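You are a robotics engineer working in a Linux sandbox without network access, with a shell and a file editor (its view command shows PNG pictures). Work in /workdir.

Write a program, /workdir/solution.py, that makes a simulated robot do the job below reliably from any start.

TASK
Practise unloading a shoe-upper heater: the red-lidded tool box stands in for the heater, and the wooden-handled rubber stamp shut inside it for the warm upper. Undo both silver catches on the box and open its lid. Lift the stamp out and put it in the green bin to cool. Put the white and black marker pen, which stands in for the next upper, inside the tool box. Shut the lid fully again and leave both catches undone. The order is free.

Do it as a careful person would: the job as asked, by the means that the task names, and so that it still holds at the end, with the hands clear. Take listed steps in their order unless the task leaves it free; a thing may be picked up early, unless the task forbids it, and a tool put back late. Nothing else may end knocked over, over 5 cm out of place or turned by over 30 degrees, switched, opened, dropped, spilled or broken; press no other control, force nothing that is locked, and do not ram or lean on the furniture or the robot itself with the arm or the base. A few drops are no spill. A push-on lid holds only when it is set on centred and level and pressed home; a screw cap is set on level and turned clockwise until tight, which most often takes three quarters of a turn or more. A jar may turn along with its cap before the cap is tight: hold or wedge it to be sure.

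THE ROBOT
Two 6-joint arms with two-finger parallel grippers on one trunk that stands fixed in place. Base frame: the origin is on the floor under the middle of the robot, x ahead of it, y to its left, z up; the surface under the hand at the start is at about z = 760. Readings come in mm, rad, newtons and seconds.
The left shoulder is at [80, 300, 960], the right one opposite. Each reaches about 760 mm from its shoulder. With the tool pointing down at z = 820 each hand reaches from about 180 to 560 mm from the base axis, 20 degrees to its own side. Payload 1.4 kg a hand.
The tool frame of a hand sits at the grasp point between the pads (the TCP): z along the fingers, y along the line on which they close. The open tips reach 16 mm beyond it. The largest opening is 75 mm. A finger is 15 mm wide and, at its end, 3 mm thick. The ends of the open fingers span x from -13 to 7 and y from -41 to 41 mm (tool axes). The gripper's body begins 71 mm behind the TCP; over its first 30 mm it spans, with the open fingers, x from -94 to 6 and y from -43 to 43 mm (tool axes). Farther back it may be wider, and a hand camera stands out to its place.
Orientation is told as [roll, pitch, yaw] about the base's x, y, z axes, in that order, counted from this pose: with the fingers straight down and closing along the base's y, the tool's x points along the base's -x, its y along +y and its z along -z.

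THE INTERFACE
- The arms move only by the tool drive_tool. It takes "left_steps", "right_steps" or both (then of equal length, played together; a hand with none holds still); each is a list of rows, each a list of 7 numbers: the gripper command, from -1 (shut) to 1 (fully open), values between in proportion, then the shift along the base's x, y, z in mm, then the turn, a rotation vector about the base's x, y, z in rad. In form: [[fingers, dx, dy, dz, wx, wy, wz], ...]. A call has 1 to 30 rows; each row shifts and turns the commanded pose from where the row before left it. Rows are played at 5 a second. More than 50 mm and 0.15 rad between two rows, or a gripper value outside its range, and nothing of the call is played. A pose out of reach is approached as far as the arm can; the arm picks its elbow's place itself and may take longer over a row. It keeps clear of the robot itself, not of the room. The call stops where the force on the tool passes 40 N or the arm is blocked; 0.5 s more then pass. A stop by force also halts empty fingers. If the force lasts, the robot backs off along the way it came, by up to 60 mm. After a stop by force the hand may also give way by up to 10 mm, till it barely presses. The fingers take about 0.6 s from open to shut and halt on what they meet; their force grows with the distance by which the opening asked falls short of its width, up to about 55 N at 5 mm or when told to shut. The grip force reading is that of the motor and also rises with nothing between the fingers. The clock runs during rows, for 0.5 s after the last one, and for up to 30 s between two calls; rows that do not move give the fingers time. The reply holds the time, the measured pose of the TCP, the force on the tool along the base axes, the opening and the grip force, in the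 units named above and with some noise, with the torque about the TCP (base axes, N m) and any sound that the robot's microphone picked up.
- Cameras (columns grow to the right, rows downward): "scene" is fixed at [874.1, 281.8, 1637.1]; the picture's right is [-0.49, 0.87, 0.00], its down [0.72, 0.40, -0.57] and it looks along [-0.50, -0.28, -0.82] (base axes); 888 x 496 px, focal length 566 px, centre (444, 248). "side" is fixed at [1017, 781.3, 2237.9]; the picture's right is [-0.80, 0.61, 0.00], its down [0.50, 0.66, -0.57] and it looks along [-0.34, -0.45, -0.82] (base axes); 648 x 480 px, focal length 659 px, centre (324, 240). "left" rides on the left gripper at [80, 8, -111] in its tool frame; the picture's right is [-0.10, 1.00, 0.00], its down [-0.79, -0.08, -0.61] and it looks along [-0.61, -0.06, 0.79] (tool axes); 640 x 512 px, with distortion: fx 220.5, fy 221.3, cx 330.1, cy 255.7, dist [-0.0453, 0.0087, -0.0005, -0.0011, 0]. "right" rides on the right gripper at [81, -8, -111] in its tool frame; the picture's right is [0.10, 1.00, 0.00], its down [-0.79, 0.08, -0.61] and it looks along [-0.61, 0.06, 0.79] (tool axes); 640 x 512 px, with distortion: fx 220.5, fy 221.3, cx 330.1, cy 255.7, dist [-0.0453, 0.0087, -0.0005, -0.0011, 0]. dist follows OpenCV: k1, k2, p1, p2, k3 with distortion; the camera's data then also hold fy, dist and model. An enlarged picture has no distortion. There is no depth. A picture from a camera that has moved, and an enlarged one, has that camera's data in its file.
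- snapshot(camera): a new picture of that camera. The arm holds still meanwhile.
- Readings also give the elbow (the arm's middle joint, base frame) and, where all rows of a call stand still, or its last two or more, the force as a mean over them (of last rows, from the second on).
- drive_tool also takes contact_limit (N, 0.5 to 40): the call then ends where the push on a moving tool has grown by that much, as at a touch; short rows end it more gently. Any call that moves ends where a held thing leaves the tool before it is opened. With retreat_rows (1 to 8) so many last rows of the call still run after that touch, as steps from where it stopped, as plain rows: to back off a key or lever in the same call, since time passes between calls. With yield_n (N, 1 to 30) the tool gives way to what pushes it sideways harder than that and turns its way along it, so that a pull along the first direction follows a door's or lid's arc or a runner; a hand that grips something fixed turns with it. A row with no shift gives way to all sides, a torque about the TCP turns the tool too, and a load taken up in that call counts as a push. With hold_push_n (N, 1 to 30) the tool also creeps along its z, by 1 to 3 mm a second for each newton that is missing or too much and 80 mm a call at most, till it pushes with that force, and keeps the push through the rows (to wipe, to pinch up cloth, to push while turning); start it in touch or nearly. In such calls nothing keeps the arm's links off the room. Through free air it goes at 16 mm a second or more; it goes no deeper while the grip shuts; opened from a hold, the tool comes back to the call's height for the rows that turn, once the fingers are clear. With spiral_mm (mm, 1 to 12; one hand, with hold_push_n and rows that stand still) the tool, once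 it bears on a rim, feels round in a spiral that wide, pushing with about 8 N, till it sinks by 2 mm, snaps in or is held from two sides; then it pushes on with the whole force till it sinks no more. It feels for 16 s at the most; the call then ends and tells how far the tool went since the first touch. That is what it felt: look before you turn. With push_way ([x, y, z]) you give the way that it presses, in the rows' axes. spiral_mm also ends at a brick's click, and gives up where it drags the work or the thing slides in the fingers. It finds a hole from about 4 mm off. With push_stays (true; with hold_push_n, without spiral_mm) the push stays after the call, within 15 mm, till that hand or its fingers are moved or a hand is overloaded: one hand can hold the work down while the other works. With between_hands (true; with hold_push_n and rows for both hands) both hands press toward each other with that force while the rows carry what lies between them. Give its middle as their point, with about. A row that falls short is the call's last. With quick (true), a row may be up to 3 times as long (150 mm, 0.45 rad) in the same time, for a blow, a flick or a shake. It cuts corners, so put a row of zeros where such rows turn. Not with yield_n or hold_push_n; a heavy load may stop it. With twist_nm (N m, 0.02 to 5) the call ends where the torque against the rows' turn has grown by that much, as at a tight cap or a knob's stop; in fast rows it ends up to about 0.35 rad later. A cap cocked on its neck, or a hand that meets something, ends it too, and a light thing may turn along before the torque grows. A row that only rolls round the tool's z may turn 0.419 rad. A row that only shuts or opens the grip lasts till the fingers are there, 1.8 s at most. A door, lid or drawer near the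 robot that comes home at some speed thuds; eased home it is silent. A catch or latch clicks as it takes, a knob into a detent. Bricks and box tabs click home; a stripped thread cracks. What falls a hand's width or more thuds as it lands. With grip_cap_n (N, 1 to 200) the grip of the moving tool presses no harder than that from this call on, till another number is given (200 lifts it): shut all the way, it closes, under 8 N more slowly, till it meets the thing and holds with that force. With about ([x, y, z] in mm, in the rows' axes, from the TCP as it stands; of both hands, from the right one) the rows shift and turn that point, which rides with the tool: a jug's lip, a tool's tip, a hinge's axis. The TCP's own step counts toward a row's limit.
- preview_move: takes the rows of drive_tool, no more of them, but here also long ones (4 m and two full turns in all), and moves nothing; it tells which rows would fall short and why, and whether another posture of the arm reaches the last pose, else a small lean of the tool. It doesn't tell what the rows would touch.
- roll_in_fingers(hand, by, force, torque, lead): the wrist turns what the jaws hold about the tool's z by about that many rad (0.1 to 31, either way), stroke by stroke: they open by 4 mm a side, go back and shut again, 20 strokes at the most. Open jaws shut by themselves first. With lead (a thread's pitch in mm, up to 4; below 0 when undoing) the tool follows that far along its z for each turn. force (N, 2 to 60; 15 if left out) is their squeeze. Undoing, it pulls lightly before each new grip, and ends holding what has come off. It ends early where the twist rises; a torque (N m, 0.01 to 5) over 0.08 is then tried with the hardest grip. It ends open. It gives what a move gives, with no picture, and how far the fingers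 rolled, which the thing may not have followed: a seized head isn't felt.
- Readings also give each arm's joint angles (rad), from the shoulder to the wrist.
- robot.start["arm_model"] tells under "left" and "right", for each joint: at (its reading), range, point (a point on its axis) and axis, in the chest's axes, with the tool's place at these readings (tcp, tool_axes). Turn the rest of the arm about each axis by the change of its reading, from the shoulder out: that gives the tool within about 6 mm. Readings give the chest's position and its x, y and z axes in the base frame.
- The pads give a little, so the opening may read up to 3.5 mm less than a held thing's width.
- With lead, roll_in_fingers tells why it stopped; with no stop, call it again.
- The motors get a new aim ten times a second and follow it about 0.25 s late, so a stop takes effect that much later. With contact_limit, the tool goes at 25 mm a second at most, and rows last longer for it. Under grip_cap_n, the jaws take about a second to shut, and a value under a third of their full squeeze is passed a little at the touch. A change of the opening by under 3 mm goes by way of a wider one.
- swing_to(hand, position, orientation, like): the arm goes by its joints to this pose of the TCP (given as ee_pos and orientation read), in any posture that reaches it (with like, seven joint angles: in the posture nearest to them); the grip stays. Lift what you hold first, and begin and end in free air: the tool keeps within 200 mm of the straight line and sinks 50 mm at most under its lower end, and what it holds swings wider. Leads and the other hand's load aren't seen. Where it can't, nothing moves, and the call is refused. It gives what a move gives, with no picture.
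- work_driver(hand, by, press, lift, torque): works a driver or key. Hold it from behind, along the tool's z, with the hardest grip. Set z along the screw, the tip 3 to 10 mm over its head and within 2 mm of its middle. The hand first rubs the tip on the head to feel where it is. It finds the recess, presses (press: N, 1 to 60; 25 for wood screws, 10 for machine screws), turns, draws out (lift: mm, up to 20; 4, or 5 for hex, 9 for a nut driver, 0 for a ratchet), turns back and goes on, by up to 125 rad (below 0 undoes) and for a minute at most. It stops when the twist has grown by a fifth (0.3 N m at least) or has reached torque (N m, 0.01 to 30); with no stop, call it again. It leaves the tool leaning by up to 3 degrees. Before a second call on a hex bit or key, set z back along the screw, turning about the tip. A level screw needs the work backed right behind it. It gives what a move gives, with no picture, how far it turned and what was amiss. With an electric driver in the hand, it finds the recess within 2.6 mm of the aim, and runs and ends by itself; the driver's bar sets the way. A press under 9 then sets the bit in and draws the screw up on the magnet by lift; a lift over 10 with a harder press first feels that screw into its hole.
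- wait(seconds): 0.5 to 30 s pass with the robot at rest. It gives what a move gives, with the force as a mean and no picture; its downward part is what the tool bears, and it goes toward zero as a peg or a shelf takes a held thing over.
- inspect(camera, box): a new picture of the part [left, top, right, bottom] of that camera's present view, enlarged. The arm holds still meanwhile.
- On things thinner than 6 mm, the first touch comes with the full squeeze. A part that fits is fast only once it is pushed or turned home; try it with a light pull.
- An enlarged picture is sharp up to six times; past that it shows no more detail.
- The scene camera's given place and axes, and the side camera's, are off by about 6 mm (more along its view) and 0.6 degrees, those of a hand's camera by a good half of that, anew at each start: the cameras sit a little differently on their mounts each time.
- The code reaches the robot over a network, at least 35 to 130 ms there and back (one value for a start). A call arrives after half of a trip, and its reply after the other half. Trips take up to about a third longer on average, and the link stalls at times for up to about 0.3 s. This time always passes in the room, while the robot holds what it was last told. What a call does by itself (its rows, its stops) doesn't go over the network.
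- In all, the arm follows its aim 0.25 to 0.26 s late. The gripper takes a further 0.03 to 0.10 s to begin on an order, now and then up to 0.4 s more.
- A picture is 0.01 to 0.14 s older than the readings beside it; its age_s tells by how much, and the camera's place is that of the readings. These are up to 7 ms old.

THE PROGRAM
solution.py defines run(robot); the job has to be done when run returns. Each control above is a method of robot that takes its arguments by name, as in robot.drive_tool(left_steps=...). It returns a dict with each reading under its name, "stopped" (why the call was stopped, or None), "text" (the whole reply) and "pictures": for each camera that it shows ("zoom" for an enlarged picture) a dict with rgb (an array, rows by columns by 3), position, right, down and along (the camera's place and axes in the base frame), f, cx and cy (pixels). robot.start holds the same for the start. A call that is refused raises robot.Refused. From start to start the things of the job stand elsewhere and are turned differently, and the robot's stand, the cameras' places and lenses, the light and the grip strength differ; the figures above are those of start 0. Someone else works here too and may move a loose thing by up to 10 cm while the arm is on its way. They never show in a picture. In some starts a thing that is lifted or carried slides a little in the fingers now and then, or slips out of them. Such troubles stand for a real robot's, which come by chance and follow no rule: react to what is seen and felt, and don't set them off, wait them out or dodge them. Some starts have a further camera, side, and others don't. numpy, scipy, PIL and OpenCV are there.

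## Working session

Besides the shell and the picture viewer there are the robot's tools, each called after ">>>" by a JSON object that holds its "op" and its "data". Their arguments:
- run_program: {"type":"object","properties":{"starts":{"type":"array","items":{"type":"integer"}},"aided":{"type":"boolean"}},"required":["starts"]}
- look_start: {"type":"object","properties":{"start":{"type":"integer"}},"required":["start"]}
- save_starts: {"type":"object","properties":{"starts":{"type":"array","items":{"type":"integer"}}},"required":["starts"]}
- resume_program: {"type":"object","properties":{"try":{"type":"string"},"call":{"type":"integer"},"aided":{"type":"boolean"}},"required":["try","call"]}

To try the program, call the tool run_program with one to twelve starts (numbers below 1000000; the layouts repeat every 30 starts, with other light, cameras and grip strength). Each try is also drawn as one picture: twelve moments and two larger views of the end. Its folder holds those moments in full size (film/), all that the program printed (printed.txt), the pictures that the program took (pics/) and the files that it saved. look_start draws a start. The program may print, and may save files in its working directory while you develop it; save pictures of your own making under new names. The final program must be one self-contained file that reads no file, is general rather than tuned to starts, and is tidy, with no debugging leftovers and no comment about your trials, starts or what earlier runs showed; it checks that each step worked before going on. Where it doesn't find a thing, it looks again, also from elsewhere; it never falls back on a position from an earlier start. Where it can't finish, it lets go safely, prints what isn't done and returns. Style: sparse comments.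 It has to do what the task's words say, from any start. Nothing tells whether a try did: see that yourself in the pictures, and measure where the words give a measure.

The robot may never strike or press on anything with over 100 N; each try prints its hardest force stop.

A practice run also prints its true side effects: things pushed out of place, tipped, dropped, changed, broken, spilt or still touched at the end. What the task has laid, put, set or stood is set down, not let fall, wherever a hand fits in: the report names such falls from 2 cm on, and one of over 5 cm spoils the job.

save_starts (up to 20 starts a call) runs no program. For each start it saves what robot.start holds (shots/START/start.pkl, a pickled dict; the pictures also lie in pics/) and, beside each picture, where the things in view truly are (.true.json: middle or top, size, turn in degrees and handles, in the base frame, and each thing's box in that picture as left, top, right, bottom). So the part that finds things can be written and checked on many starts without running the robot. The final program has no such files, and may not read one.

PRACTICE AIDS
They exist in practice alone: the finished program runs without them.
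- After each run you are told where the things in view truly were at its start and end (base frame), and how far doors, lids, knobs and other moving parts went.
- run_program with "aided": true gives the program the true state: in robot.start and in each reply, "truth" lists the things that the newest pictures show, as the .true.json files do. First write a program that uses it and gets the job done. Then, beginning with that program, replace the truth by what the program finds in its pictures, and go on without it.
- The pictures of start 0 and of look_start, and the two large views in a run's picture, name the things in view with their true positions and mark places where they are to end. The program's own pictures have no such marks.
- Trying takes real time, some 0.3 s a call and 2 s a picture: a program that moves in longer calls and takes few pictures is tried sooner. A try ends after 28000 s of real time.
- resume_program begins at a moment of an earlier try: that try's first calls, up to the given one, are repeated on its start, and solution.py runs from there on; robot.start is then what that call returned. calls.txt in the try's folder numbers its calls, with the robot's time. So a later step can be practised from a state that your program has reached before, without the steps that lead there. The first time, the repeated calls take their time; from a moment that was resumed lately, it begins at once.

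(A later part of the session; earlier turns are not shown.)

>>> {"op": "run_program", "data": {"starts": [2010,2013,2016,2019,2022,2025,2028,2031,2034,2037]}}

```text
start 2010: the program ran to its end; ended at 536 s after 289 calls; force stops 0; side effects: none; picture: runs/048_start2010/film.png
truly, at the start (base frame, mm): left tool box catch middle [574.0, 220.0, 880.0], turned to 0.1 degrees (shut 0.0, open 80.0); right tool box catch middle [416.0, 62.0, 880.0], turned to 0.1 degrees (shut 0.0, open 80.0); tool box lid middle [575.0, 62.0, 927.0], turned to -0.0 degrees (shut 0.0, open 105.0); rubber stamp middle [541.0, 25.0, 803.0], turned -135.0 degrees; counting bin middle [359.0, -173.0, 795.0], turned -143.0 degrees; marker pen middle [551.0, -180.0, 769.0], turned -131.0 degrees; tool box middle [575.0, 62.0, 821.0], turned -135.0 degrees; ink pad middle [438.0, -368.0, 768.0], turned -135.0 degrees; battery fan speed dial middle [582.0, -469.0, 807.0], turned to 0.0 degrees (shut 0.0, open 120.0); paper packing slip middle [161.0, -210.0, 760.0], its own corners [[173.0, -120.0, 761.0], [72.0, -228.0, 760.0], [148.0, -300.0, 760.0], [249.0, -192.0, 761.0]], 100% lying open; battery fan middle [576.0, -539.0, 959.0], turned 175.0 degrees; battery fan vanes middle [579.0, -497.0, 1025.0], turned to 0.0 degrees (shut 0.0, open 180.0); reject bin middle [732.0, -414.0, 805.0], turned -135.0 degrees; rusty small nut middle [728.0, -438.0, 769.0], turned -90.0 degrees; small washer middle [778.0, -273.0, 765.0], turned -106.0 degrees; small washer middle [788.0, -302.0, 765.0], turned -113.0 degrees
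truly, at the end (base frame, mm): left tool box catch middle [564.0, 233.0, 854.0], turned to 80.0 degrees (shut 0.0, open 80.0); right tool box catch middle [403.0, 77.0, 854.0], turned to 80.0 degrees (shut 0.0, open 80.0); tool box lid middle [571.0, 64.0, 927.0], turned to -0.0 degrees (shut 0.0, open 105.0); rubber stamp middle [358.0, -177.0, 803.0], turned -180.0 degrees; counting bin middle [359.0, -173.0, 795.0], turned -143.0 degrees; tool box middle [571.0, 65.0, 821.0], turned -136.0 degrees; battery fan vanes middle [579.0, -497.0, 1025.0], turned to 0.0 degrees (shut 0.0, open 180.0); ink pad middle [438.0, -368.0, 768.0], turned -135.0 degrees; battery fan middle [576.0, -539.0, 959.0], turned 175.0 degrees; battery fan speed dial middle [582.0, -469.0, 807.0], turned to 0.0 degrees (shut 0.0, open 120.0); paper packing slip middle [161.0, -210.0, 760.0], its own corners [[173.0, -120.0, 761.0], [72.0, -228.0, 760.0], [148.0, -300.0, 760.0], [249.0, -192.0, 761.0]], 100% lying open
truly, parts that move: left tool box catch turns from 0 (shut) to 80 (open) degrees: 0.1 at the start, 0 to 80 on the way, 80 at the end; right tool box catch turns from 0 (shut) to 80 (open) degrees: 0.1 at the start, 0 to 80 on the way, 80 at the end; tool box lid turns from 0 (shut) to 105 (open) degrees: -0 at the start, -0 to 105 on the way, -0 at the end; battery fan speed dial turns from 0 (shut) to 120 (open) degrees: 0 at the start, 0 to 0 on the way, 0 at the end; battery fan vanes turns from 0 (shut) to 180 (open) degrees: 0 at the start, 0 to 0 on the way, 0 at the end

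start 2013: the program ran to its end; ended at 420 s after 255 calls; force stops 0; side effects: none; picture: runs/048_start2013/film.png
truly, at the start (base frame, mm): left tool box catch middle [574.0, 220.0, 880.0], turned to 0.1 degrees (shut 0.0, open 80.0); right tool box catch middle [416.0, 62.0, 880.0], turned to 0.1 degrees (shut 0.0, open 80.0); tool box lid middle [575.0, 62.0, 927.0], turned to -0.0 degrees (shut 0.0, open 105.0); rubber stamp middle [541.0, 25.0, 803.0], turned -135.0 degrees; counting bin middle [359.0, -156.0, 795.0], turned -126.0 degrees; marker pen middle [523.0, -242.0, 769.0], turned -1.0 degrees; tool box middle [575.0, 62.0, 821.0], turned -135.0 degrees; ink pad middle [438.0, -368.0, 768.0], turned -135.0 degrees; battery fan speed dial middle [582.0, -469.0, 807.0], turned to 0.0 degrees (shut 0.0, open 120.0); paper packing slip middle [161.0, -210.0, 760.0], its own corners [[173.0, -120.0, 761.0], [72.0, -228.0, 760.0], [148.0, -300.0, 760.0], [249.0, -192.0, 761.0]], 100% lying open; battery fan middle [576.0, -539.0, 959.0], turned 175.0 degrees; battery fan vanes middle [579.0, -497.0, 1025.0], turned to 0.0 degrees (shut 0.0, open 180.0); reject bin middle [732.0, -414.0, 805.0], turned -135.0 degrees; rusty small nut middle [728.0, -438.0, 769.0], turned -90.0 degrees; small washer middle [788.0, -302.0, 765.0], turned -113.0 degrees; small washer middle [807.0, -292.0, 766.0], turned -105.0 degrees
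truly, at the end (base frame, mm): left tool box catch middle [569.0, 230.0, 854.0], turned to 80.0 degrees (shut 0.0, open 80.0); right tool box catch middle [409.0, 73.0, 854.0], turned to 80.0 degrees (shut 0.0, open 80.0); tool box lid middle [577.0, 62.0, 927.0], turned to -0.0 degrees (shut 0.0, open 105.0); rubber stamp middle [359.0, -163.0, 803.0], turned -155.0 degrees; counting bin middle [359.0, -156.0, 795.0], turned -126.0 degrees; tool box middle [577.0, 62.0, 821.0], turned -136.0 degrees; battery fan vanes middle [579.0, -497.0, 1025.0], turned to 0.0 degrees (shut 0.0, open 180.0); ink pad middle [438.0, -368.0, 768.0], turned -135.0 degrees; battery fan middle [576.0, -539.0, 959.0], turned 175.0 degrees; battery fan speed dial middle [582.0, -469.0, 807.0], turned to 0.0 degrees (shut 0.0, open 120.0); paper packing slip middle [161.0, -210.0, 760.0], its own corners [[173.0, -120.0, 761.0], [72.0, -228.0, 760.0], [148.0, -300.0, 760.0], [249.0, -192.0, 761.0]], 100% lying open
truly, parts that move: left tool box catch turns from 0 (shut) to 80 (open) degrees: 0.1 at the start, 0 to 80 on the way, 80 at the end; right tool box catch turns from 0 (shut) to 80 (open) degrees: 0.1 at the start, -0 to 80 on the way, 80 at the end; tool box lid turns from 0 (shut) to 105 (open) degrees: -0 at the start, -0 to 105 on the way, -0 at the end; battery fan speed dial turns from 0 (shut) to 120 (open) degrees: 0 at the start, 0 to 0 on the way, 0 at the end; battery fan vanes turns from 0 (shut) to 180 (open) degrees: 0 at the start, 0 to 0 on the way, 0 at the end

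start 2016: the program ran to its end; ended at 428 s after 250 calls; force stops 0; side effects: none; picture: runs/048_start2016/film.png
truly, at the start (base frame, mm): left tool box catch middle [539.0, 256.0, 880.0], turned to 0.1 degrees (shut 0.0, open 80.0); right tool box catch middle [381.0, 97.0, 880.0], turned to 0.1 degrees (shut 0.0, open 80.0); tool box lid middle [539.0, 97.0, 927.0], turned to -0.0 degrees (shut 0.0, open 105.0); rubber stamp middle [506.0, 60.0, 803.0], turned -135.0 degrees; counting bin middle [312.0, -93.0, 795.0], turned -149.0 degrees; marker pen middle [292.0, -224.0, 769.0], turned -54.0 degrees; tool box middle [539.0, 97.0, 821.0], turned -135.0 degrees; ink pad middle [403.0, -332.0, 768.0], turned -135.0 degrees; battery fan speed dial middle [547.0, -433.0, 807.0], turned to 0.0 degrees (shut 0.0, open 120.0); battery fan middle [541.0, -503.0, 959.0], turned 175.0 degrees; battery fan vanes middle [544.0, -462.0, 1025.0], turned to 0.0 degrees (shut 0.0, open 180.0); paper packing slip middle [125.0, -175.0, 760.0], its own corners [[137.0, -85.0, 761.0], [36.0, -193.0, 760.0], [113.0, -265.0, 760.0], [214.0, -156.0, 761.0]], 100% lying open; reject bin middle [697.0, -378.0, 805.0], turned -135.0 degrees; rusty small nut middle [693.0, -403.0, 769.0], turned -90.0 degrees; rusty lock nut middle [711.0, -364.0, 770.0], turned -115.0 degrees; small washer middle [743.0, -238.0, 765.0], turned -106.0 degrees
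truly, at the end (base frame, mm): left tool box catch middle [519.0, 274.0, 854.0], turned to 80.0 degrees (shut 0.0, open 80.0); right tool box catch middle [362.0, 114.0, 854.0], turned to 80.0 degrees (shut 0.0, open 80.0); tool box lid middle [530.0, 106.0, 927.0], turned to -0.0 degrees (shut 0.0, open 105.0); rubber stamp middle [307.0, -86.0, 803.0], turned -136.0 degrees; counting bin middle [312.0, -93.0, 795.0], turned -149.0 degrees; tool box middle [530.0, 106.0, 821.0], turned -134.0 degrees; battery fan vanes middle [544.0, -462.0, 1025.0], turned to 0.0 degrees (shut 0.0, open 180.0); ink pad middle [403.0, -332.0, 768.0], turned -135.0 degrees; battery fan middle [541.0, -503.0, 959.0], turned 175.0 degrees; battery fan speed dial middle [547.0, -433.0, 807.0], turned to 0.0 degrees (shut 0.0, open 120.0); paper packing slip middle [125.0, -175.0, 760.0], its own corners [[137.0, -85.0, 761.0], [36.0, -193.0, 760.0], [113.0, -265.0, 760.0], [214.0, -156.0, 761.0]], 100% lying open
truly, parts that move: left tool box catch turns from 0 (shut) to 80 (open) degrees: 0.1 at the start, -0 to 80 on the way, 80 at the end; right tool box catch turns from 0 (shut) to 80 (open) degrees: 0.1 at the start, 0 to 80 on the way, 80 at the end; tool box lid turns from 0 (shut) to 105 (open) degrees: -0 at the start, -0 to 105 on the way, -0 at the end; battery fan speed dial turns from 0 (shut) to 120 (open) degrees: 0 at the start, 0 to 0 on the way, 0 at the end; battery fan vanes turns from 0 (shut) to 180 (open) degrees: 0 at the start, 0 to 0 on the way, 0 at the end

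start 2019: the program ran to its end; ended at 433 s after 258 calls; force stops 0; side effects: none; picture: runs/048_start2019/film.png
truly, at the start (base frame, mm): left tool box catch middle [574.0, 220.0, 880.0], turned to 0.1 degrees (shut 0.0, open 80.0); right tool box catch middle [416.0, 62.0, 880.0], turned to 0.1 degrees (shut 0.0, open 80.0); tool box lid middle [575.0, 62.0, 927.0], turned to -0.0 degrees (shut 0.0, open 105.0); rubber stamp middle [541.0, 25.0, 803.0], turned -135.0 degrees; counting bin middle [306.0, -118.0, 795.0], turned -68.0 degrees; marker pen middle [404.0, -231.0, 769.0], turned -129.0 degrees; tool box middle [575.0, 62.0, 821.0], turned -135.0 degrees; ink pad middle [438.0, -368.0, 768.0], turned -135.0 degrees; battery fan speed dial middle [582.0, -469.0, 807.0], turned to 0.0 degrees (shut 0.0, open 120.0); paper packing slip middle [161.0, -210.0, 760.0], its own corners [[173.0, -120.0, 761.0], [72.0, -228.0, 760.0], [148.0, -300.0, 760.0], [249.0, -192.0, 761.0]], 100% lying open; battery fan middle [576.0, -539.0, 959.0], turned 175.0 degrees; battery fan vanes middle [579.0, -497.0, 1025.0], turned to 0.0 degrees (shut 0.0, open 180.0); reject bin middle [732.0, -414.0, 805.0], turned -135.0 degrees; rusty small nut middle [728.0, -438.0, 769.0], turned -90.0 degrees; rusty lock nut middle [746.0, -400.0, 770.0], turned -115.0 degrees; small washer middle [788.0, -302.0, 765.0], turned -113.0 degrees
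truly, at the end (base frame, mm): left tool box catch middle [560.0, 234.0, 854.0], turned to 80.0 degrees (shut 0.0, open 80.0); right tool box catch middle [400.0, 77.0, 854.0], turned to 80.0 degrees (shut 0.0, open 80.0); tool box lid middle [568.0, 66.0, 927.0], turned to -0.0 degrees (shut 0.0, open 105.0); rubber stamp middle [306.0, -115.0, 803.0], turned -175.0 degrees; counting bin middle [306.0, -118.0, 795.0], turned -68.0 degrees; tool box middle [568.0, 66.0, 821.0], turned -135.0 degrees; battery fan vanes middle [579.0, -497.0, 1025.0], turned to 0.0 degrees (shut 0.0, open 180.0); ink pad middle [438.0, -368.0, 768.0], turned -135.0 degrees; battery fan middle [576.0, -539.0, 959.0], turned 175.0 degrees; battery fan speed dial middle [582.0, -469.0, 807.0], turned to 0.0 degrees (shut 0.0, open 120.0); paper packing slip middle [161.0, -210.0, 760.0], its own corners [[173.0, -120.0, 761.0], [72.0, -228.0, 760.0], [148.0, -300.0, 760.0], [249.0, -192.0, 761.0]], 100% lying open
truly, parts that move: left tool box catch turns from 0 (shut) to 80 (open) degrees: 0.1 at the start, 0 to 80 on the way, 80 at the end; right tool box catch turns from 0 (shut) to 80 (open) degrees: 0.1 at the start, 0 to 80 on the way, 80 at the end; tool box lid turns from 0 (shut) to 105 (open) degrees: -0 at the start, -0 to 105 on the way, -0 at the end; battery fan speed dial turns from 0 (shut) to 120 (open) degrees: 0 at the start, 0 to 0 on the way, 0 at the end; battery fan vanes turns from 0 (shut) to 180 (open) degrees: 0 at the start, 0 to 0 on the way, 0 at the end

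start 2022: the program ran to its end; ended at 428 s after 246 calls; force stops 0; side effects: none; picture: runs/048_start2022/film.png
truly, at the start (base frame, mm): left tool box catch middle [539.0, 256.0, 880.0], turned to 0.1 degrees (shut 0.0, open 80.0); right tool box catch middle [381.0, 97.0, 880.0], turned to 0.1 degrees (shut 0.0, open 80.0); tool box lid middle [539.0, 97.0, 927.0], turned to -0.0 degrees (shut 0.0, open 105.0); rubber stamp middle [506.0, 60.0, 803.0], turned -135.0 degrees; counting bin middle [313.0, -152.0, 795.0], turned -147.0 degrees; marker pen middle [484.0, -162.0, 769.0], turned -130.0 degrees; tool box middle [539.0, 97.0, 821.0], turned -135.0 degrees; ink pad middle [403.0, -332.0, 768.0], turned -135.0 degrees; battery fan speed dial middle [547.0, -433.0, 807.0], turned to 0.0 degrees (shut 0.0, open 120.0); battery fan middle [541.0, -503.0, 959.0], turned 175.0 degrees; battery fan vanes middle [544.0, -462.0, 1025.0], turned to 0.0 degrees (shut 0.0, open 180.0); paper packing slip middle [125.0, -175.0, 760.0], its own corners [[137.0, -85.0, 761.0], [36.0, -193.0, 760.0], [113.0, -265.0, 760.0], [214.0, -156.0, 761.0]], 100% lying open; reject bin middle [697.0, -378.0, 805.0], turned -135.0 degrees; rusty small nut middle [693.0, -403.0, 769.0], turned -90.0 degrees; small washer middle [743.0, -238.0, 765.0], turned -106.0 degrees; small washer middle [753.0, -267.0, 765.0], turned -113.0 degrees
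truly, at the end (base frame, mm): left tool box catch middle [526.0, 269.0, 854.0], turned to 80.0 degrees (shut 0.0, open 80.0); right tool box catch middle [369.0, 109.0, 854.0], turned to 80.0 degrees (shut 0.0, open 80.0); tool box lid middle [537.0, 101.0, 927.0], turned to -0.0 degrees (shut 0.0, open 105.0); rubber stamp middle [315.0, -149.0, 803.0], turned -149.0 degrees; counting bin middle [313.0, -152.0, 795.0], turned -147.0 degrees; tool box middle [537.0, 101.0, 821.0], turned -135.0 degrees; battery fan vanes middle [544.0, -462.0, 1025.0], turned to 0.0 degrees (shut 0.0, open 180.0); ink pad middle [403.0, -332.0, 768.0], turned -135.0 degrees; battery fan middle [541.0, -503.0, 959.0], turned 175.0 degrees; battery fan speed dial middle [547.0, -433.0, 807.0], turned to 0.0 degrees (shut 0.0, open 120.0); paper packing slip middle [125.0, -175.0, 760.0], its own corners [[137.0, -85.0, 761.0], [36.0, -193.0, 760.0], [113.0, -265.0, 760.0], [214.0, -156.0, 761.0]], 100% lying open
truly, parts that move: left tool box catch turns from 0 (shut) to 80 (open) degrees: 0.1 at the start, 0 to 80 on the way, 80 at the end; right tool box catch turns from 0 (shut) to 80 (open) degrees: 0.1 at the start, 0 to 80 on the way, 80 at the end; tool box lid turns from 0 (shut) to 105 (open) degrees: -0 at the start, -0 to 105 on the way, -0 at the end; battery fan speed dial turns from 0 (shut) to 120 (open) degrees: 0 at the start, 0 to 0 on the way, 0 at the end; battery fan vanes turns from 0 (shut) to 180 (open) degrees: 0 at the start, 0 to 0 on the way, 0 at the end

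start 2025: the program ran to its end; ended at 426 s after 259 calls; force stops 0; side effects: none; picture: runs/048_start2025/film.png
truly, at the start (base frame, mm): left tool box catch middle [610.0, 185.0, 880.0], turned to 0.1 degrees (shut 0.0, open 80.0); right tool box catch middle [451.0, 27.0, 880.0], turned to 0.1 degrees (shut 0.0, open 80.0); tool box lid middle [610.0, 26.0, 927.0], turned to -0.0 degrees (shut 0.0, open 105.0); rubber stamp middle [576.0, -11.0, 803.0], turned -135.0 degrees; counting bin middle [315.0, -126.0, 795.0], turned 156.0 degrees; marker pen middle [590.0, -262.0, 769.0], turned 70.0 degrees; tool box middle [610.0, 27.0, 821.0], turned -135.0 degrees; ink pad middle [474.0, -403.0, 768.0], turned -135.0 degrees; paper packing slip middle [196.0, -245.0, 760.0], its own corners [[208.0, -155.0, 761.0], [107.0, -264.0, 760.0], [184.0, -335.0, 760.0], [285.0, -227.0, 761.0]], 100% lying open; battery fan speed dial middle [617.0, -504.0, 807.0], turned to 0.0 degrees (shut 0.0, open 120.0); battery fan middle [611.0, -574.0, 959.0], turned 175.0 degrees; battery fan vanes middle [615.0, -533.0, 1025.0], turned to 0.0 degrees (shut 0.0, open 180.0); reject bin middle [767.0, -449.0, 805.0], turned -135.0 degrees
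truly, at the end (base frame, mm): left tool box catch middle [599.0, 197.0, 854.0], turned to 80.0 degrees (shut 0.0, open 80.0); right tool box catch middle [438.0, 41.0, 854.0], turned to 80.0 degrees (shut 0.0, open 80.0); tool box lid middle [606.0, 29.0, 927.0], turned to -0.0 degrees (shut 0.0, open 105.0); rubber stamp middle [312.0, -126.0, 803.0], turned -66.0 degrees; counting bin middle [315.0, -126.0, 795.0], turned 156.0 degrees; tool box middle [606.0, 30.0, 821.0], turned -136.0 degrees; battery fan vanes middle [615.0, -533.0, 1025.0], turned to 0.0 degrees (shut 0.0, open 180.0); ink pad middle [474.0, -403.0, 768.0], turned -135.0 degrees; paper packing slip middle [196.0, -245.0, 760.0], its own corners [[208.0, -155.0, 761.0], [107.0, -264.0, 760.0], [184.0, -335.0, 760.0], [285.0, -227.0, 761.0]], 100% lying open; battery fan middle [611.0, -574.0, 959.0], turned 175.0 degrees; battery fan speed dial middle [617.0, -504.0, 807.0], turned to 0.0 degrees (shut 0.0, open 120.0)
truly, parts that move: left tool box catch turns from 0 (shut) to 80 (open) degrees: 0.1 at the start, 0.1 to 80 on the way, 80 at the end; right tool box catch turns from 0 (shut) to 80 (open) degrees: 0.1 at the start, 0 to 80 on the way, 80 at the end; tool box lid turns from 0 (shut) to 105 (open) degrees: -0 at the start, -0 to 105 on the way, -0 at the end; battery fan speed dial turns from 0 (shut) to 120 (open) degrees: 0 at the start, 0 to 0 on the way, 0 at the end; battery fan vanes turns from 0 (shut) to 180 (open) degrees: 0 at the start, 0 to 0 on the way, 0 at the end

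start 2028: the program ran to its end; ended at 518 s after 293 calls; force stops 0; side effects: none; picture: runs/048_start2028/film.png
truly, at the start (base frame, mm): left tool box catch middle [610.0, 256.0, 880.0], turned to 0.1 degrees (shut 0.0, open 80.0); right tool box catch middle [451.0, 97.0, 880.0], turned to 0.1 degrees (shut 0.0, open 80.0); tool box lid middle [610.0, 97.0, 927.0], turned to -0.0 degrees (shut 0.0, open 105.0); rubber stamp middle [576.0, 60.0, 803.0], turned -135.0 degrees; counting bin middle [348.0, -66.0, 795.0], turned -55.0 degrees; marker pen middle [642.0, -177.0, 769.0], turned 161.0 degrees; tool box middle [610.0, 97.0, 821.0], turned -135.0 degrees; ink pad middle [474.0, -332.0, 768.0], turned -135.0 degrees; paper packing slip middle [196.0, -175.0, 760.0], its own corners [[208.0, -85.0, 761.0], [107.0, -193.0, 760.0], [184.0, -265.0, 760.0], [285.0, -156.0, 761.0]], 100% lying open; battery fan speed dial middle [617.0, -433.0, 807.0], turned to 0.0 degrees (shut 0.0, open 120.0); battery fan middle [611.0, -503.0, 959.0], turned 175.0 degrees; battery fan vanes middle [615.0, -462.0, 1025.0], turned to 0.0 degrees (shut 0.0, open 180.0); reject bin middle [767.0, -378.0, 805.0], turned -135.0 degrees; small washer middle [823.0, -267.0, 765.0], turned -113.0 degrees
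truly, at the end (base frame, mm): left tool box catch middle [597.0, 269.0, 854.0], turned to 80.0 degrees (shut 0.0, open 80.0); right tool box catch middle [435.0, 114.0, 854.0], turned to 80.0 degrees (shut 0.0, open 80.0); tool box lid middle [603.0, 100.0, 927.0], turned to -0.0 degrees (shut 0.0, open 105.0); rubber stamp middle [346.0, -68.0, 803.0], turned -153.0 degrees; counting bin middle [348.0, -66.0, 795.0], turned -55.0 degrees; tool box middle [603.0, 101.0, 821.0], turned -136.0 degrees; battery fan vanes middle [615.0, -462.0, 1025.0], turned to 0.0 degrees (shut 0.0, open 180.0); ink pad middle [474.0, -332.0, 768.0], turned -135.0 degrees; battery fan middle [611.0, -503.0, 959.0], turned 175.0 degrees; paper packing slip middle [196.0, -175.0, 760.0], its own corners [[208.0, -85.0, 761.0], [107.0, -193.0, 760.0], [184.0, -265.0, 760.0], [285.0, -156.0, 761.0]], 100% lying open; battery fan speed dial middle [617.0, -433.0, 807.0], turned to 0.0 degrees (shut 0.0, open 120.0)
truly, parts that move: left tool box catch turns from 0 (shut) to 80 (open) degrees: 0.1 at the start, 0 to 80 on the way, 80 at the end; right tool box catch turns from 0 (shut) to 80 (open) degrees: 0.1 at the start, -0 to 80 on the way, 80 at the end; tool box lid turns from 0 (shut) to 105 (open) degrees: -0 at the start, -0 to 105 on the way, -0 at the end; battery fan speed dial turns from 0 (shut) to 120 (open) degrees: 0 at the start, 0 to 0 on the way, 0 at the end; battery fan vanes turns from 0 (shut) to 180 (open) degrees: 0 at the start, 0 to 0 on the way, 0 at the end

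start 2031: the program ran to its end; ended at 413 s after 245 calls; force stops 0; side effects: none; picture: runs/048_start2031/film.png
truly, at the start (base frame, mm): left tool box catch middle [574.0, 291.0, 880.0], turned to 0.1 degrees (shut 0.0, open 80.0); right tool box catch middle [416.0, 133.0, 880.0], turned to 0.1 degrees (shut 0.0, open 80.0); tool box lid middle [575.0, 132.0, 927.0], turned to -0.0 degrees (shut 0.0, open 105.0); rubber stamp middle [541.0, 95.0, 803.0], turned -135.0 degrees; counting bin middle [336.0, -152.0, 795.0], turned 124.0 degrees; marker pen middle [517.0, -173.0, 769.0], turned 32.0 degrees; tool box middle [575.0, 133.0, 821.0], turned -135.0 degrees; ink pad middle [438.0, -297.0, 768.0], turned -135.0 degrees; battery fan speed dial middle [582.0, -398.0, 807.0], turned to 0.0 degrees (shut 0.0, open 120.0); battery fan middle [576.0, -468.0, 959.0], turned 175.0 degrees; battery fan vanes middle [579.0, -427.0, 1025.0], turned to 0.0 degrees (shut 0.0, open 180.0); paper packing slip middle [161.0, -139.0, 760.0], its own corners [[173.0, -49.0, 761.0], [72.0, -158.0, 760.0], [148.0, -229.0, 760.0], [249.0, -121.0, 761.0]], 100% lying open; reject bin middle [732.0, -343.0, 805.0], turned -135.0 degrees; small washer middle [778.0, -202.0, 765.0], turned -106.0 degrees; small washer middle [788.0, -232.0, 765.0], turned -113.0 degrees; small washer middle [807.0, -221.0, 766.0], turned -105.0 degrees
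truly, at the end (base frame, mm): left tool box catch middle [539.0, 303.0, 854.0], turned to 80.0 degrees (shut 0.0, open 80.0); right tool box catch middle [391.0, 135.0, 854.0], turned to 80.0 degrees (shut 0.0, open 80.0); tool box lid middle [560.0, 136.0, 927.0], turned to -0.0 degrees (shut 0.0, open 105.0); rubber stamp middle [341.0, -153.0, 803.0], turned -164.0 degrees; counting bin middle [336.0, -152.0, 795.0], turned 124.0 degrees; tool box middle [559.0, 136.0, 821.0], turned -131.0 degrees; battery fan vanes middle [579.0, -427.0, 1025.0], turned to 0.0 degrees (shut 0.0, open 180.0); ink pad middle [438.0, -297.0, 768.0], turned -135.0 degrees; battery fan middle [576.0, -468.0, 959.0], turned 175.0 degrees; battery fan speed dial middle [582.0, -398.0, 807.0], turned to 0.0 degrees (shut 0.0, open 120.0); paper packing slip middle [161.0, -139.0, 760.0], its own corners [[173.0, -49.0, 761.0], [72.0, -158.0, 760.0], [148.0, -229.0, 760.0], [249.0, -121.0, 761.0]], 100% lying open
truly, parts that move: left tool box catch turns from 0 (shut) to 80 (open) degrees: 0.1 at the start, 0 to 80 on the way, 80 at the end; right tool box catch turns from 0 (shut) to 80 (open) degrees: 0.1 at the start, -0 to 80 on the way, 80 at the end; tool box lid turns from 0 (shut) to 105 (open) degrees: -0 at the start, -0 to 105 on the way, -0 at the end; battery fan speed dial turns from 0 (shut) to 120 (open) degrees: 0 at the start, 0 to 0 on the way, 0 at the end; battery fan vanes turns from 0 (shut) to 180 (open) degrees: 0 at the start, 0 to 0 on the way, 0 at the end

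start 2034: the program ran to its end; ended at 462 s after 281 calls; force stops 0; side effects: none; picture: runs/048_start2034/film.png
truly, at the start (base frame, mm): left tool box catch middle [574.0, 150.0, 880.0], turned to 0.1 degrees (shut 0.0, open 80.0); right tool box catch middle [416.0, -9.0, 880.0], turned to 0.1 degrees (shut 0.0, open 80.0); tool box lid middle [575.0, -9.0, 927.0], turned to -0.0 degrees (shut 0.0, open 105.0); counting bin middle [297.0, -164.0, 795.0], turned 33.0 degrees; marker pen middle [544.0, -308.0, 769.0], turned 13.0 degrees; tool box middle [575.0, -9.0, 821.0], turned -135.0 degrees; ink pad middle [438.0, -438.0, 768.0], turned -135.0 degrees; paper packing slip middle [161.0, -281.0, 760.0], its own corners [[173.0, -191.0, 761.0], [72.0, -299.0, 760.0], [148.0, -371.0, 760.0], [249.0, -262.0, 761.0]], 100% lying open; battery fan speed dial middle [582.0, -540.0, 807.0], turned to 0.0 degrees (shut 0.0, open 120.0); battery fan vanes middle [579.0, -568.0, 1025.0], turned to 0.0 degrees (shut 0.0, open 180.0); battery fan middle [576.0, -609.0, 959.0], turned 175.0 degrees; reject bin middle [732.0, -484.0, 805.0], turned -135.0 degrees; small washer middle [778.0, -344.0, 765.0], turned -106.0 degrees; rusty small nut middle [728.0, -509.0, 769.0], turned -90.0 degrees; small washer middle [791.0, -324.0, 766.0], turned -81.0 degrees; small washer middle [788.0, -373.0, 765.0], turned -113.0 degrees
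truly, at the end (base frame, mm): left tool box catch middle [562.0, 163.0, 854.0], turned to 80.0 degrees (shut 0.0, open 80.0); right tool box catch middle [401.0, 6.0, 854.0], turned to 80.0 degrees (shut 0.0, open 80.0); tool box lid middle [569.0, -6.0, 927.0], turned to -0.0 degrees (shut 0.0, open 105.0); rubber stamp middle [299.0, -168.0, 803.0], turned -19.0 degrees; counting bin middle [297.0, -164.0, 795.0], turned 33.0 degrees; tool box middle [569.0, -5.0, 821.0], turned -136.0 degrees; battery fan vanes middle [579.0, -568.0, 1025.0], turned to 0.0 degrees (shut 0.0, open 180.0); ink pad middle [438.0, -438.0, 768.0], turned -135.0 degrees; paper packing slip middle [161.0, -281.0, 760.0], its own corners [[173.0, -191.0, 761.0], [72.0, -299.0, 760.0], [148.0, -371.0, 760.0], [249.0, -262.0, 761.0]], 100% lying open; battery fan middle [576.0, -609.0, 959.0], turned 175.0 degrees; battery fan speed dial middle [582.0, -540.0, 807.0], turned to 0.0 degrees (shut 0.0, open 120.0)
truly, parts that move: left tool box catch turns from 0 (shut) to 80 (open) degrees: 0.1 at the start, 0 to 80 on the way, 80 at the end; right tool box catch turns from 0 (shut) to 80 (open) degrees: 0.1 at the start, 0 to 80 on the way, 80 at the end; tool box lid turns from 0 (shut) to 105 (open) degrees: -0 at the start, -0 to 105 on the way, -0 at the end; battery fan speed dial turns from 0 (shut) to 120 (open) degrees: 0 at the start, 0 to 0 on the way, 0 at the end; battery fan vanes turns from 0 (shut) to 180 (open) degrees: 0 at the start, 0 to 0 on the way, 0 at the end
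A step failed: the fingers don't hold the lid.

start 2037: the program ran to its end; ended at 570 s after 340 calls; force stops 0; side effects: none; picture: runs/048_start2037/film.png
truly, at the start (base frame, mm): left tool box catch middle [450.0, 162.0, 880.0], turned to 0.1 degrees (shut 0.0, open 80.0); right tool box catch middle [450.0, -62.0, 880.0], turned to 0.1 degrees (shut 0.0, open 80.0); tool box lid middle [563.0, 50.0, 927.0], turned to -0.0 degrees (shut 0.0, open 105.0); counting bin middle [486.0, -267.0, 795.0], turned -129.0 degrees; marker pen middle [735.0, -92.0, 769.0], turned -125.0 degrees; tool box middle [562.0, 50.0, 821.0], turned -90.0 degrees; paper packing slip middle [462.0, -435.0, 760.0], its own corners [[407.0, -363.0, 761.0], [412.0, -511.0, 760.0], [517.0, -507.0, 760.0], [512.0, -359.0, 761.0]], 100% lying open; ink pad middle [770.0, -350.0, 768.0], turned -90.0 degrees
truly, at the end (base frame, mm): left tool box catch middle [434.0, 172.0, 854.0], turned to 80.0 degrees (shut 0.0, open 80.0); right tool box catch middle [434.0, -52.0, 854.0], turned to 80.0 degrees (shut 0.0, open 80.0); tool box lid middle [560.0, 60.0, 927.0], turned to -0.0 degrees (shut 0.0, open 105.0); rubber stamp middle [478.0, -266.0, 803.0], turned -114.0 degrees; counting bin middle [484.0, -267.0, 795.0], turned -130.0 degrees; tool box middle [559.0, 60.0, 821.0], turned -90.0 degrees; paper packing slip middle [462.0, -435.0, 760.0], its own corners [[407.0, -363.0, 761.0], [412.0, -511.0, 760.0], [517.0, -507.0, 760.0], [512.0, -359.0, 761.0]], 100% lying open
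truly, parts that move: left tool box catch turns from 0 (shut) to 80 (open) degrees: 0.1 at the start, 0 to 80 on the way, 80 at the end; right tool box catch turns from 0 (shut) to 80 (open) degrees: 0.1 at the start, 0 to 80 on the way, 80 at the end; tool box lid turns from 0 (shut) to 105 (open) degrees: -0 at the start, -0 to 105 on the way, -0 at the end; battery fan vanes turns from 0 (shut) to 180 (open) degrees: 0 at the start, 0 to 0 on the way, 0 at the end; battery fan speed dial turns from 0 (shut) to 120 (open) degrees: 0 at the start, 0 to 0 on the way, 0 at the end
```

```bash
cd /workdir && cp solution.py final_v2.py && cat tools/mon.py && ls runs/048_start2034 && ls runs/048_start2034/pics | grep png | tr '\n' ' ' && tail -75 runs/048_start2034/calls.txt | cut -c1-200
```

```text
import sys, glob, cv2, numpy as np
r, s = sys.argv[1].split('.')
ns = sys.argv[2].split(','); cols = int(sys.argv[3]) if len(sys.argv) > 3 else 3; w = int(sys.argv[4]) if len(sys.argv) > 4 else 560
crop = eval(sys.argv[5]) if len(sys.argv) > 5 else None
ims = []
for n in ns:
    f = sorted(glob.glob(f'/workdir/runs/{int(r):03d}_start{s}/pics/{int(n):03d}_*.png'))[0]
    im = cv2.imread(f)
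    if crop and 'scene' in f: im = im[crop[1]:crop[3], crop[0]:crop[2]]
    h = int(w * 0.8); k = min(w / im.shape[1], h / im.shape[0]); im = cv2.resize(im, None, fx=k, fy=k, interpolation=cv2.INTER_CUBIC)
    c = np.zeros((h, w, 3), np.uint8); c[:im.shape[0], :im.shape[1]] = im[:h, :w]
    cv2.putText(c, f.split('/')[-1], (5, 18), 0, 0.55, (0, 255, 255), 2); ims.append(c)
while len(ims) % cols: ims.append(0 * ims[0])
cv2.imwrite('/workdir/v/a.png', np.vstack([np.hstack(ims[k:k + cols]) for k in range(0, len(ims), cols)]))
calls.txt
film
film.png
pics
printed.txt
solution.py
000_left.png 000_right.png 000_scene.png 000_side.png 003_scene.png 004_side.png 005_scene.png 006_side.png 008_left.png 010_right.png 015_right.png 019_right.png 025_left.png 028_left.png 029_scene.png 030_side.png 033_scene.png 034_side.png 036_left.png 041_left.png 059_left.png 063_scene.png 064_side.png 066_left.png 071_left.png 093_left.png 097_scene.png 098_side.png 100_left.png 103_left.png 130_scene.png 131_side.png 133_left.png 138_left.png 139_scene.png 144_right.png 145_scene.png 149_right.png 150_scene.png 160_right.png 161_scene.png 164_right.png 165_scene.png 178_right.png 179_scene.png 182_right.png 183_scene.png 187_right.png 188_scene.png 198_right.png 202_left.png 216_left.png 217_scene.png 220_left.png 221_scene.png 236_left.png 237_scene.png 241_right.png 255_scene.png 256_side.png 258_right.png 261_right.png 280_scene.png 282_right.png 292_scene.png 293_side.png 295_right.png 298_scene.png 299_side.png 301_left.png 303_scene.png 304_side.png 306_left.png 309_left.png 310_scene.png 311_side.png 207 334.5 s snapshot
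208 335.6 s snapshot
209 342.4 s drive_tool
210 346.7 s drive_tool
211 348.0 s wait
212 348.1 s snapshot
213 350.2 s drive_tool
214 352.4 s drive_tool
215 354.8 s drive_tool
216 356.9 s drive_tool
217 358.9 s drive_tool
218 360.9 s drive_tool
219 361.7 s swing_to
220 362.5 s drive_tool
221 363.6 s drive_tool
222 365.0 s drive_tool
223 368.2 s drive_tool
224 369.6 s drive_tool
225 369.6 s snapshot
226 369.7 s snapshot
227 371.1 s wait
228 371.1 s snapshot
229 375.3 s drive_tool
230 376.6 s wait
231 376.7 s snapshot
232 378.8 s drive_tool
233 379.6 s drive_tool
234 381.8 s drive_tool
235 384.8 s drive_tool
236 387.0 s drive_tool
237 389.0 s drive_tool
238 391.2 s drive_tool
239 392.3 s drive_tool
240 394.9 s drive_tool
241 397.5 s drive_tool
242 399.9 s drive_tool
243 402.1 s drive_tool
244 402.9 s drive_tool
245 404.5 s drive_tool
246 406.9 s drive_tool
247 409.3 s drive_tool
248 411.5 s drive_tool
249 411.5 s snapshot
250 412.9 s wait
251 413.0 s snapshot
252 416.2 s drive_tool
253 418.4 s drive_tool
254 420.2 s drive_tool
255 421.2 s drive_tool
256 424.4 s drive_tool
257 425.4 s drive_tool
258 428.8 s drive_tool
259 430.7 s drive_tool
260 431.9 s drive_tool
261 432.0 s snapshot
262 432.1 s snapshot
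263 433.4 s wait
264 433.5 s snapshot
265 440.9 s drive_tool
266 444.7 s drive_tool
267 444.7 s snapshot
268 444.9 s snapshot
269 446.4 s wait
270 446.4 s snapshot
271 450.1 s drive_tool
272 450.1 s snapshot
273 450.2 s snapshot
274 451.8 s wait
275 451.8 s snapshot
276 455.7 s drive_tool
277 457.1 s wait
278 457.1 s snapshot
279 457.3 s snapshot
280 457.6 s snapshot
281 461.5 s drive_tool
```

View /workdir/runs/048_start2034/film.png

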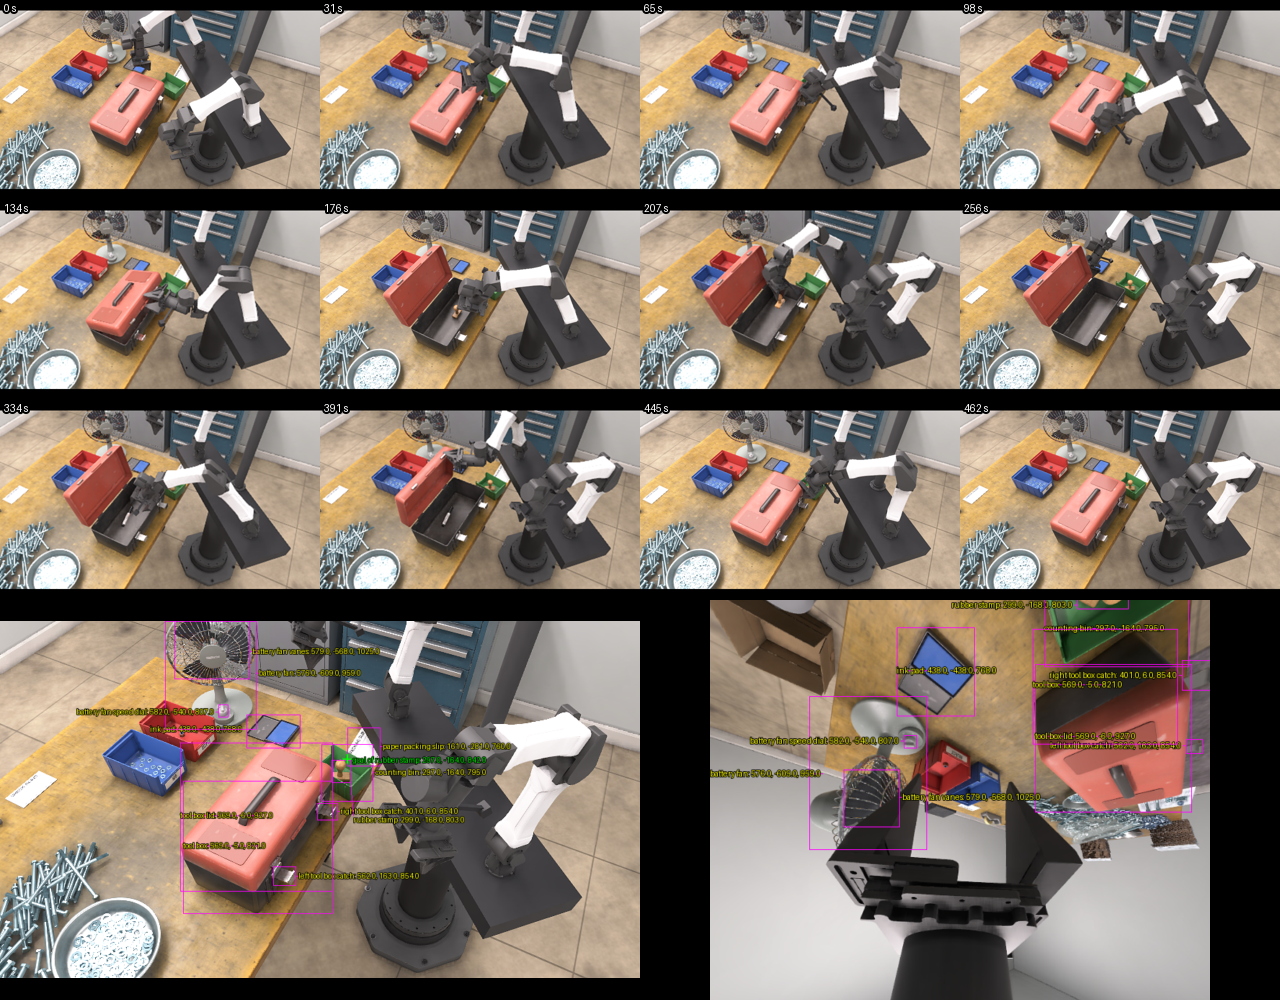

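```bash
cd /workdir && python3 tools/mon.py 48.2034 241,255,258,261 2 640 "(150,40,650,440)"
```

```text
(no output)
```

View /workdir/v/a.png

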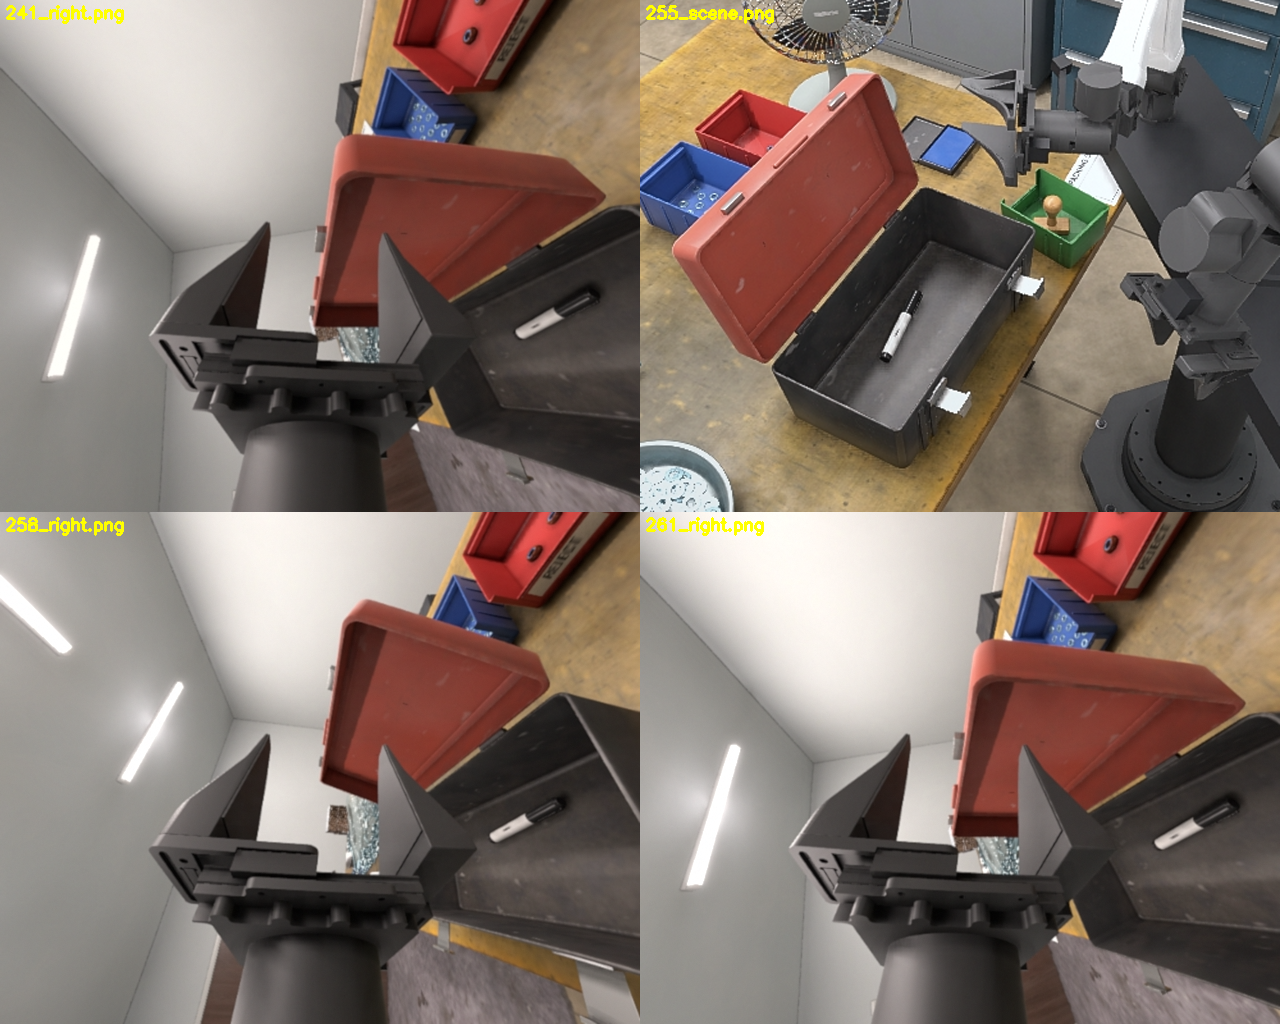

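```bash
cd /workdir && cat > tools/last_open.py <<'E'
import sys, glob, cv2, numpy as np
ims = []
for r in sys.argv[1].split(','):
  for d in sorted(glob.glob(f'/workdir/runs/{int(r):03d}_start*')):
    f = sorted(glob.glob(d + '/pics/*_scene.png'))[-6]
    im = cv2.imread(f); h, w = im.shape[:2]
    im = cv2.resize(im[:, int(w * .15):int(w * .85)], (400, 320), interpolation=cv2.INTER_AREA)
    cv2.putText(im, d.split('start')[-1] + ' ' + f.split('/')[-1], (5, 18), 0, 0.55, (255, 0, 0), 2); ims.append(im)
while len(ims) % 4: ims.append(0 * ims[0])
cv2.imwrite('/workdir/v/a.png', np.vstack([np.hstack(ims[k:k + 4]) for k in range(0, len(ims), 4)]))
E
python3 tools/last_open.py 48
```

```text
(no output)
```

View /workdir/v/a.png

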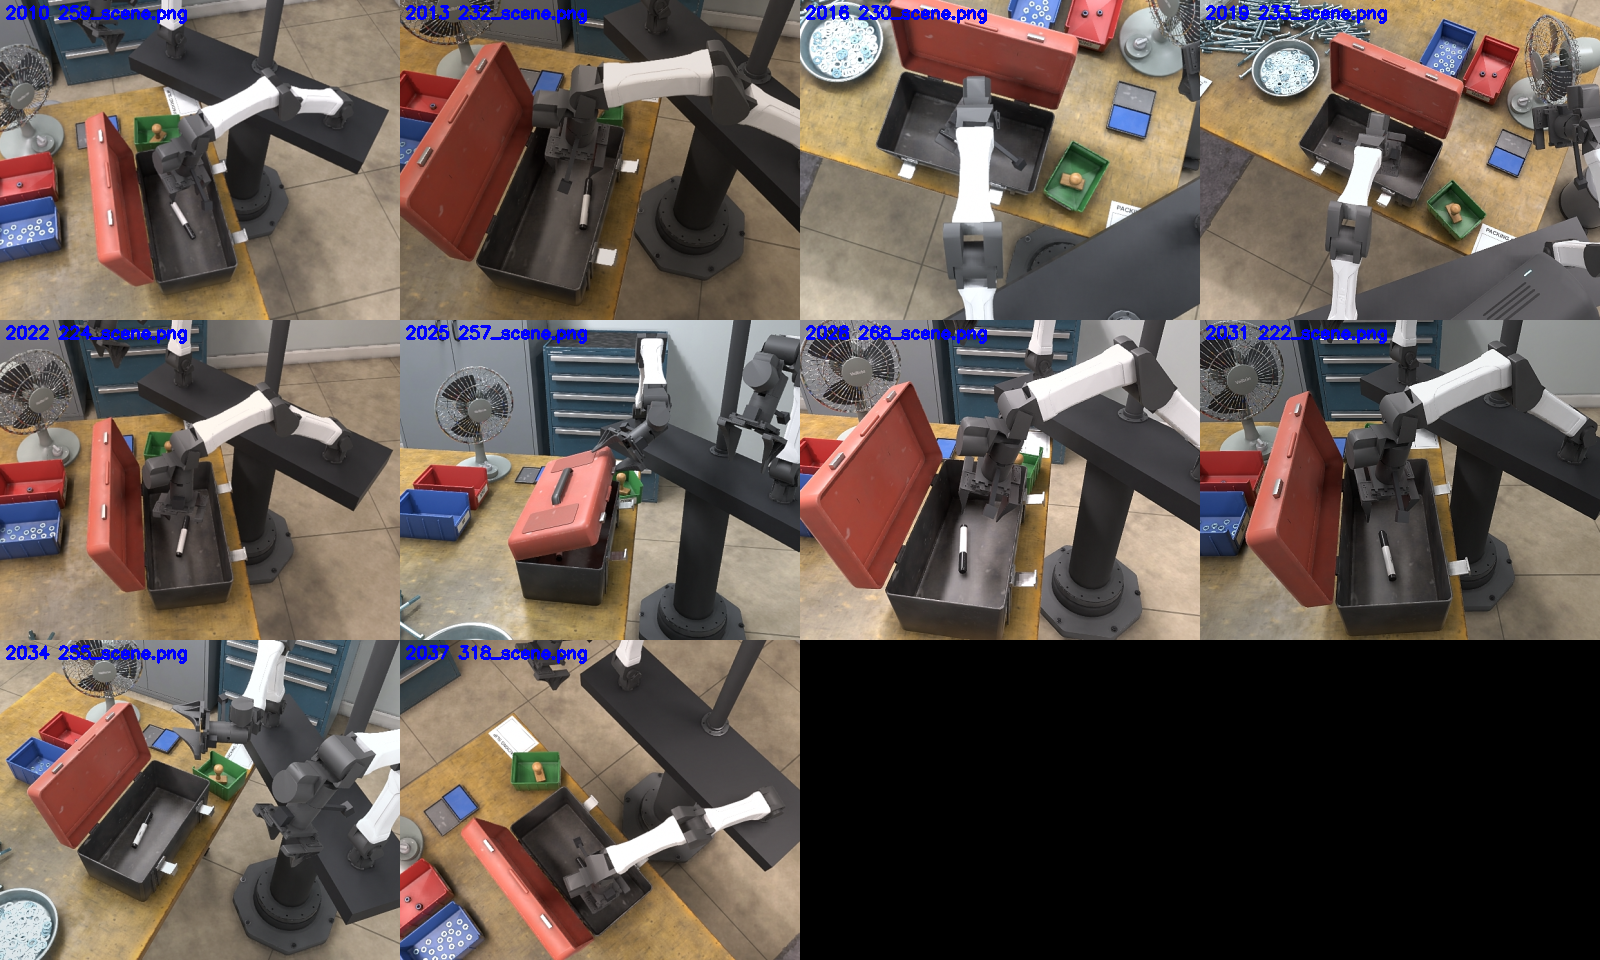

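```bash
cd /workdir && ls runs/048_start2025/pics | grep png | tail -22 | tr '\n' ' '; cat > tools/last_open.py <<'E'
import sys, glob, cv2, numpy as np, re
ims = []
for r in sys.argv[1].split(','):
  for d in sorted(glob.glob(f'/workdir/runs/{int(r):03d}_start*')):
    fs = sorted(glob.glob(d + '/pics/*.png')); n = [int(f.split('/')[-1][:3]) for f in fs]
    k = max(i for i in range(len(fs) - 1) if n[i + 1] - n[i] >= 15)
    f = fs[k - 2] if 'scene' in fs[k - 1] else fs[k]
    im = cv2.resize(cv2.imread(f), (400, 320), interpolation=cv2.INTER_AREA)
    cv2.putText(im, d.split('start')[-1] + ' ' + f.split('/')[-1], (5, 310), 0, 0.55, (0, 255, 255), 2); ims.append(im)
while len(ims) % 4: ims.append(0 * ims[0])
cv2.imwrite('/workdir/v/a.png', np.vstack([np.hstack(ims[k:k + 4]) for k in range(0, len(ims), 4)]))
E
python3 tools/last_open.py 48
```

```text
214_scene.png 217_left.png 218_scene.png 233_left.png 234_scene.png 238_right.png 257_scene.png 259_right.png 267_scene.png 268_side.png 270_right.png 273_scene.png 274_side.png 276_left.png 278_scene.png 279_side.png 281_left.png 282_scene.png 283_side.png 286_left.png 287_scene.png 288_side.png 
```

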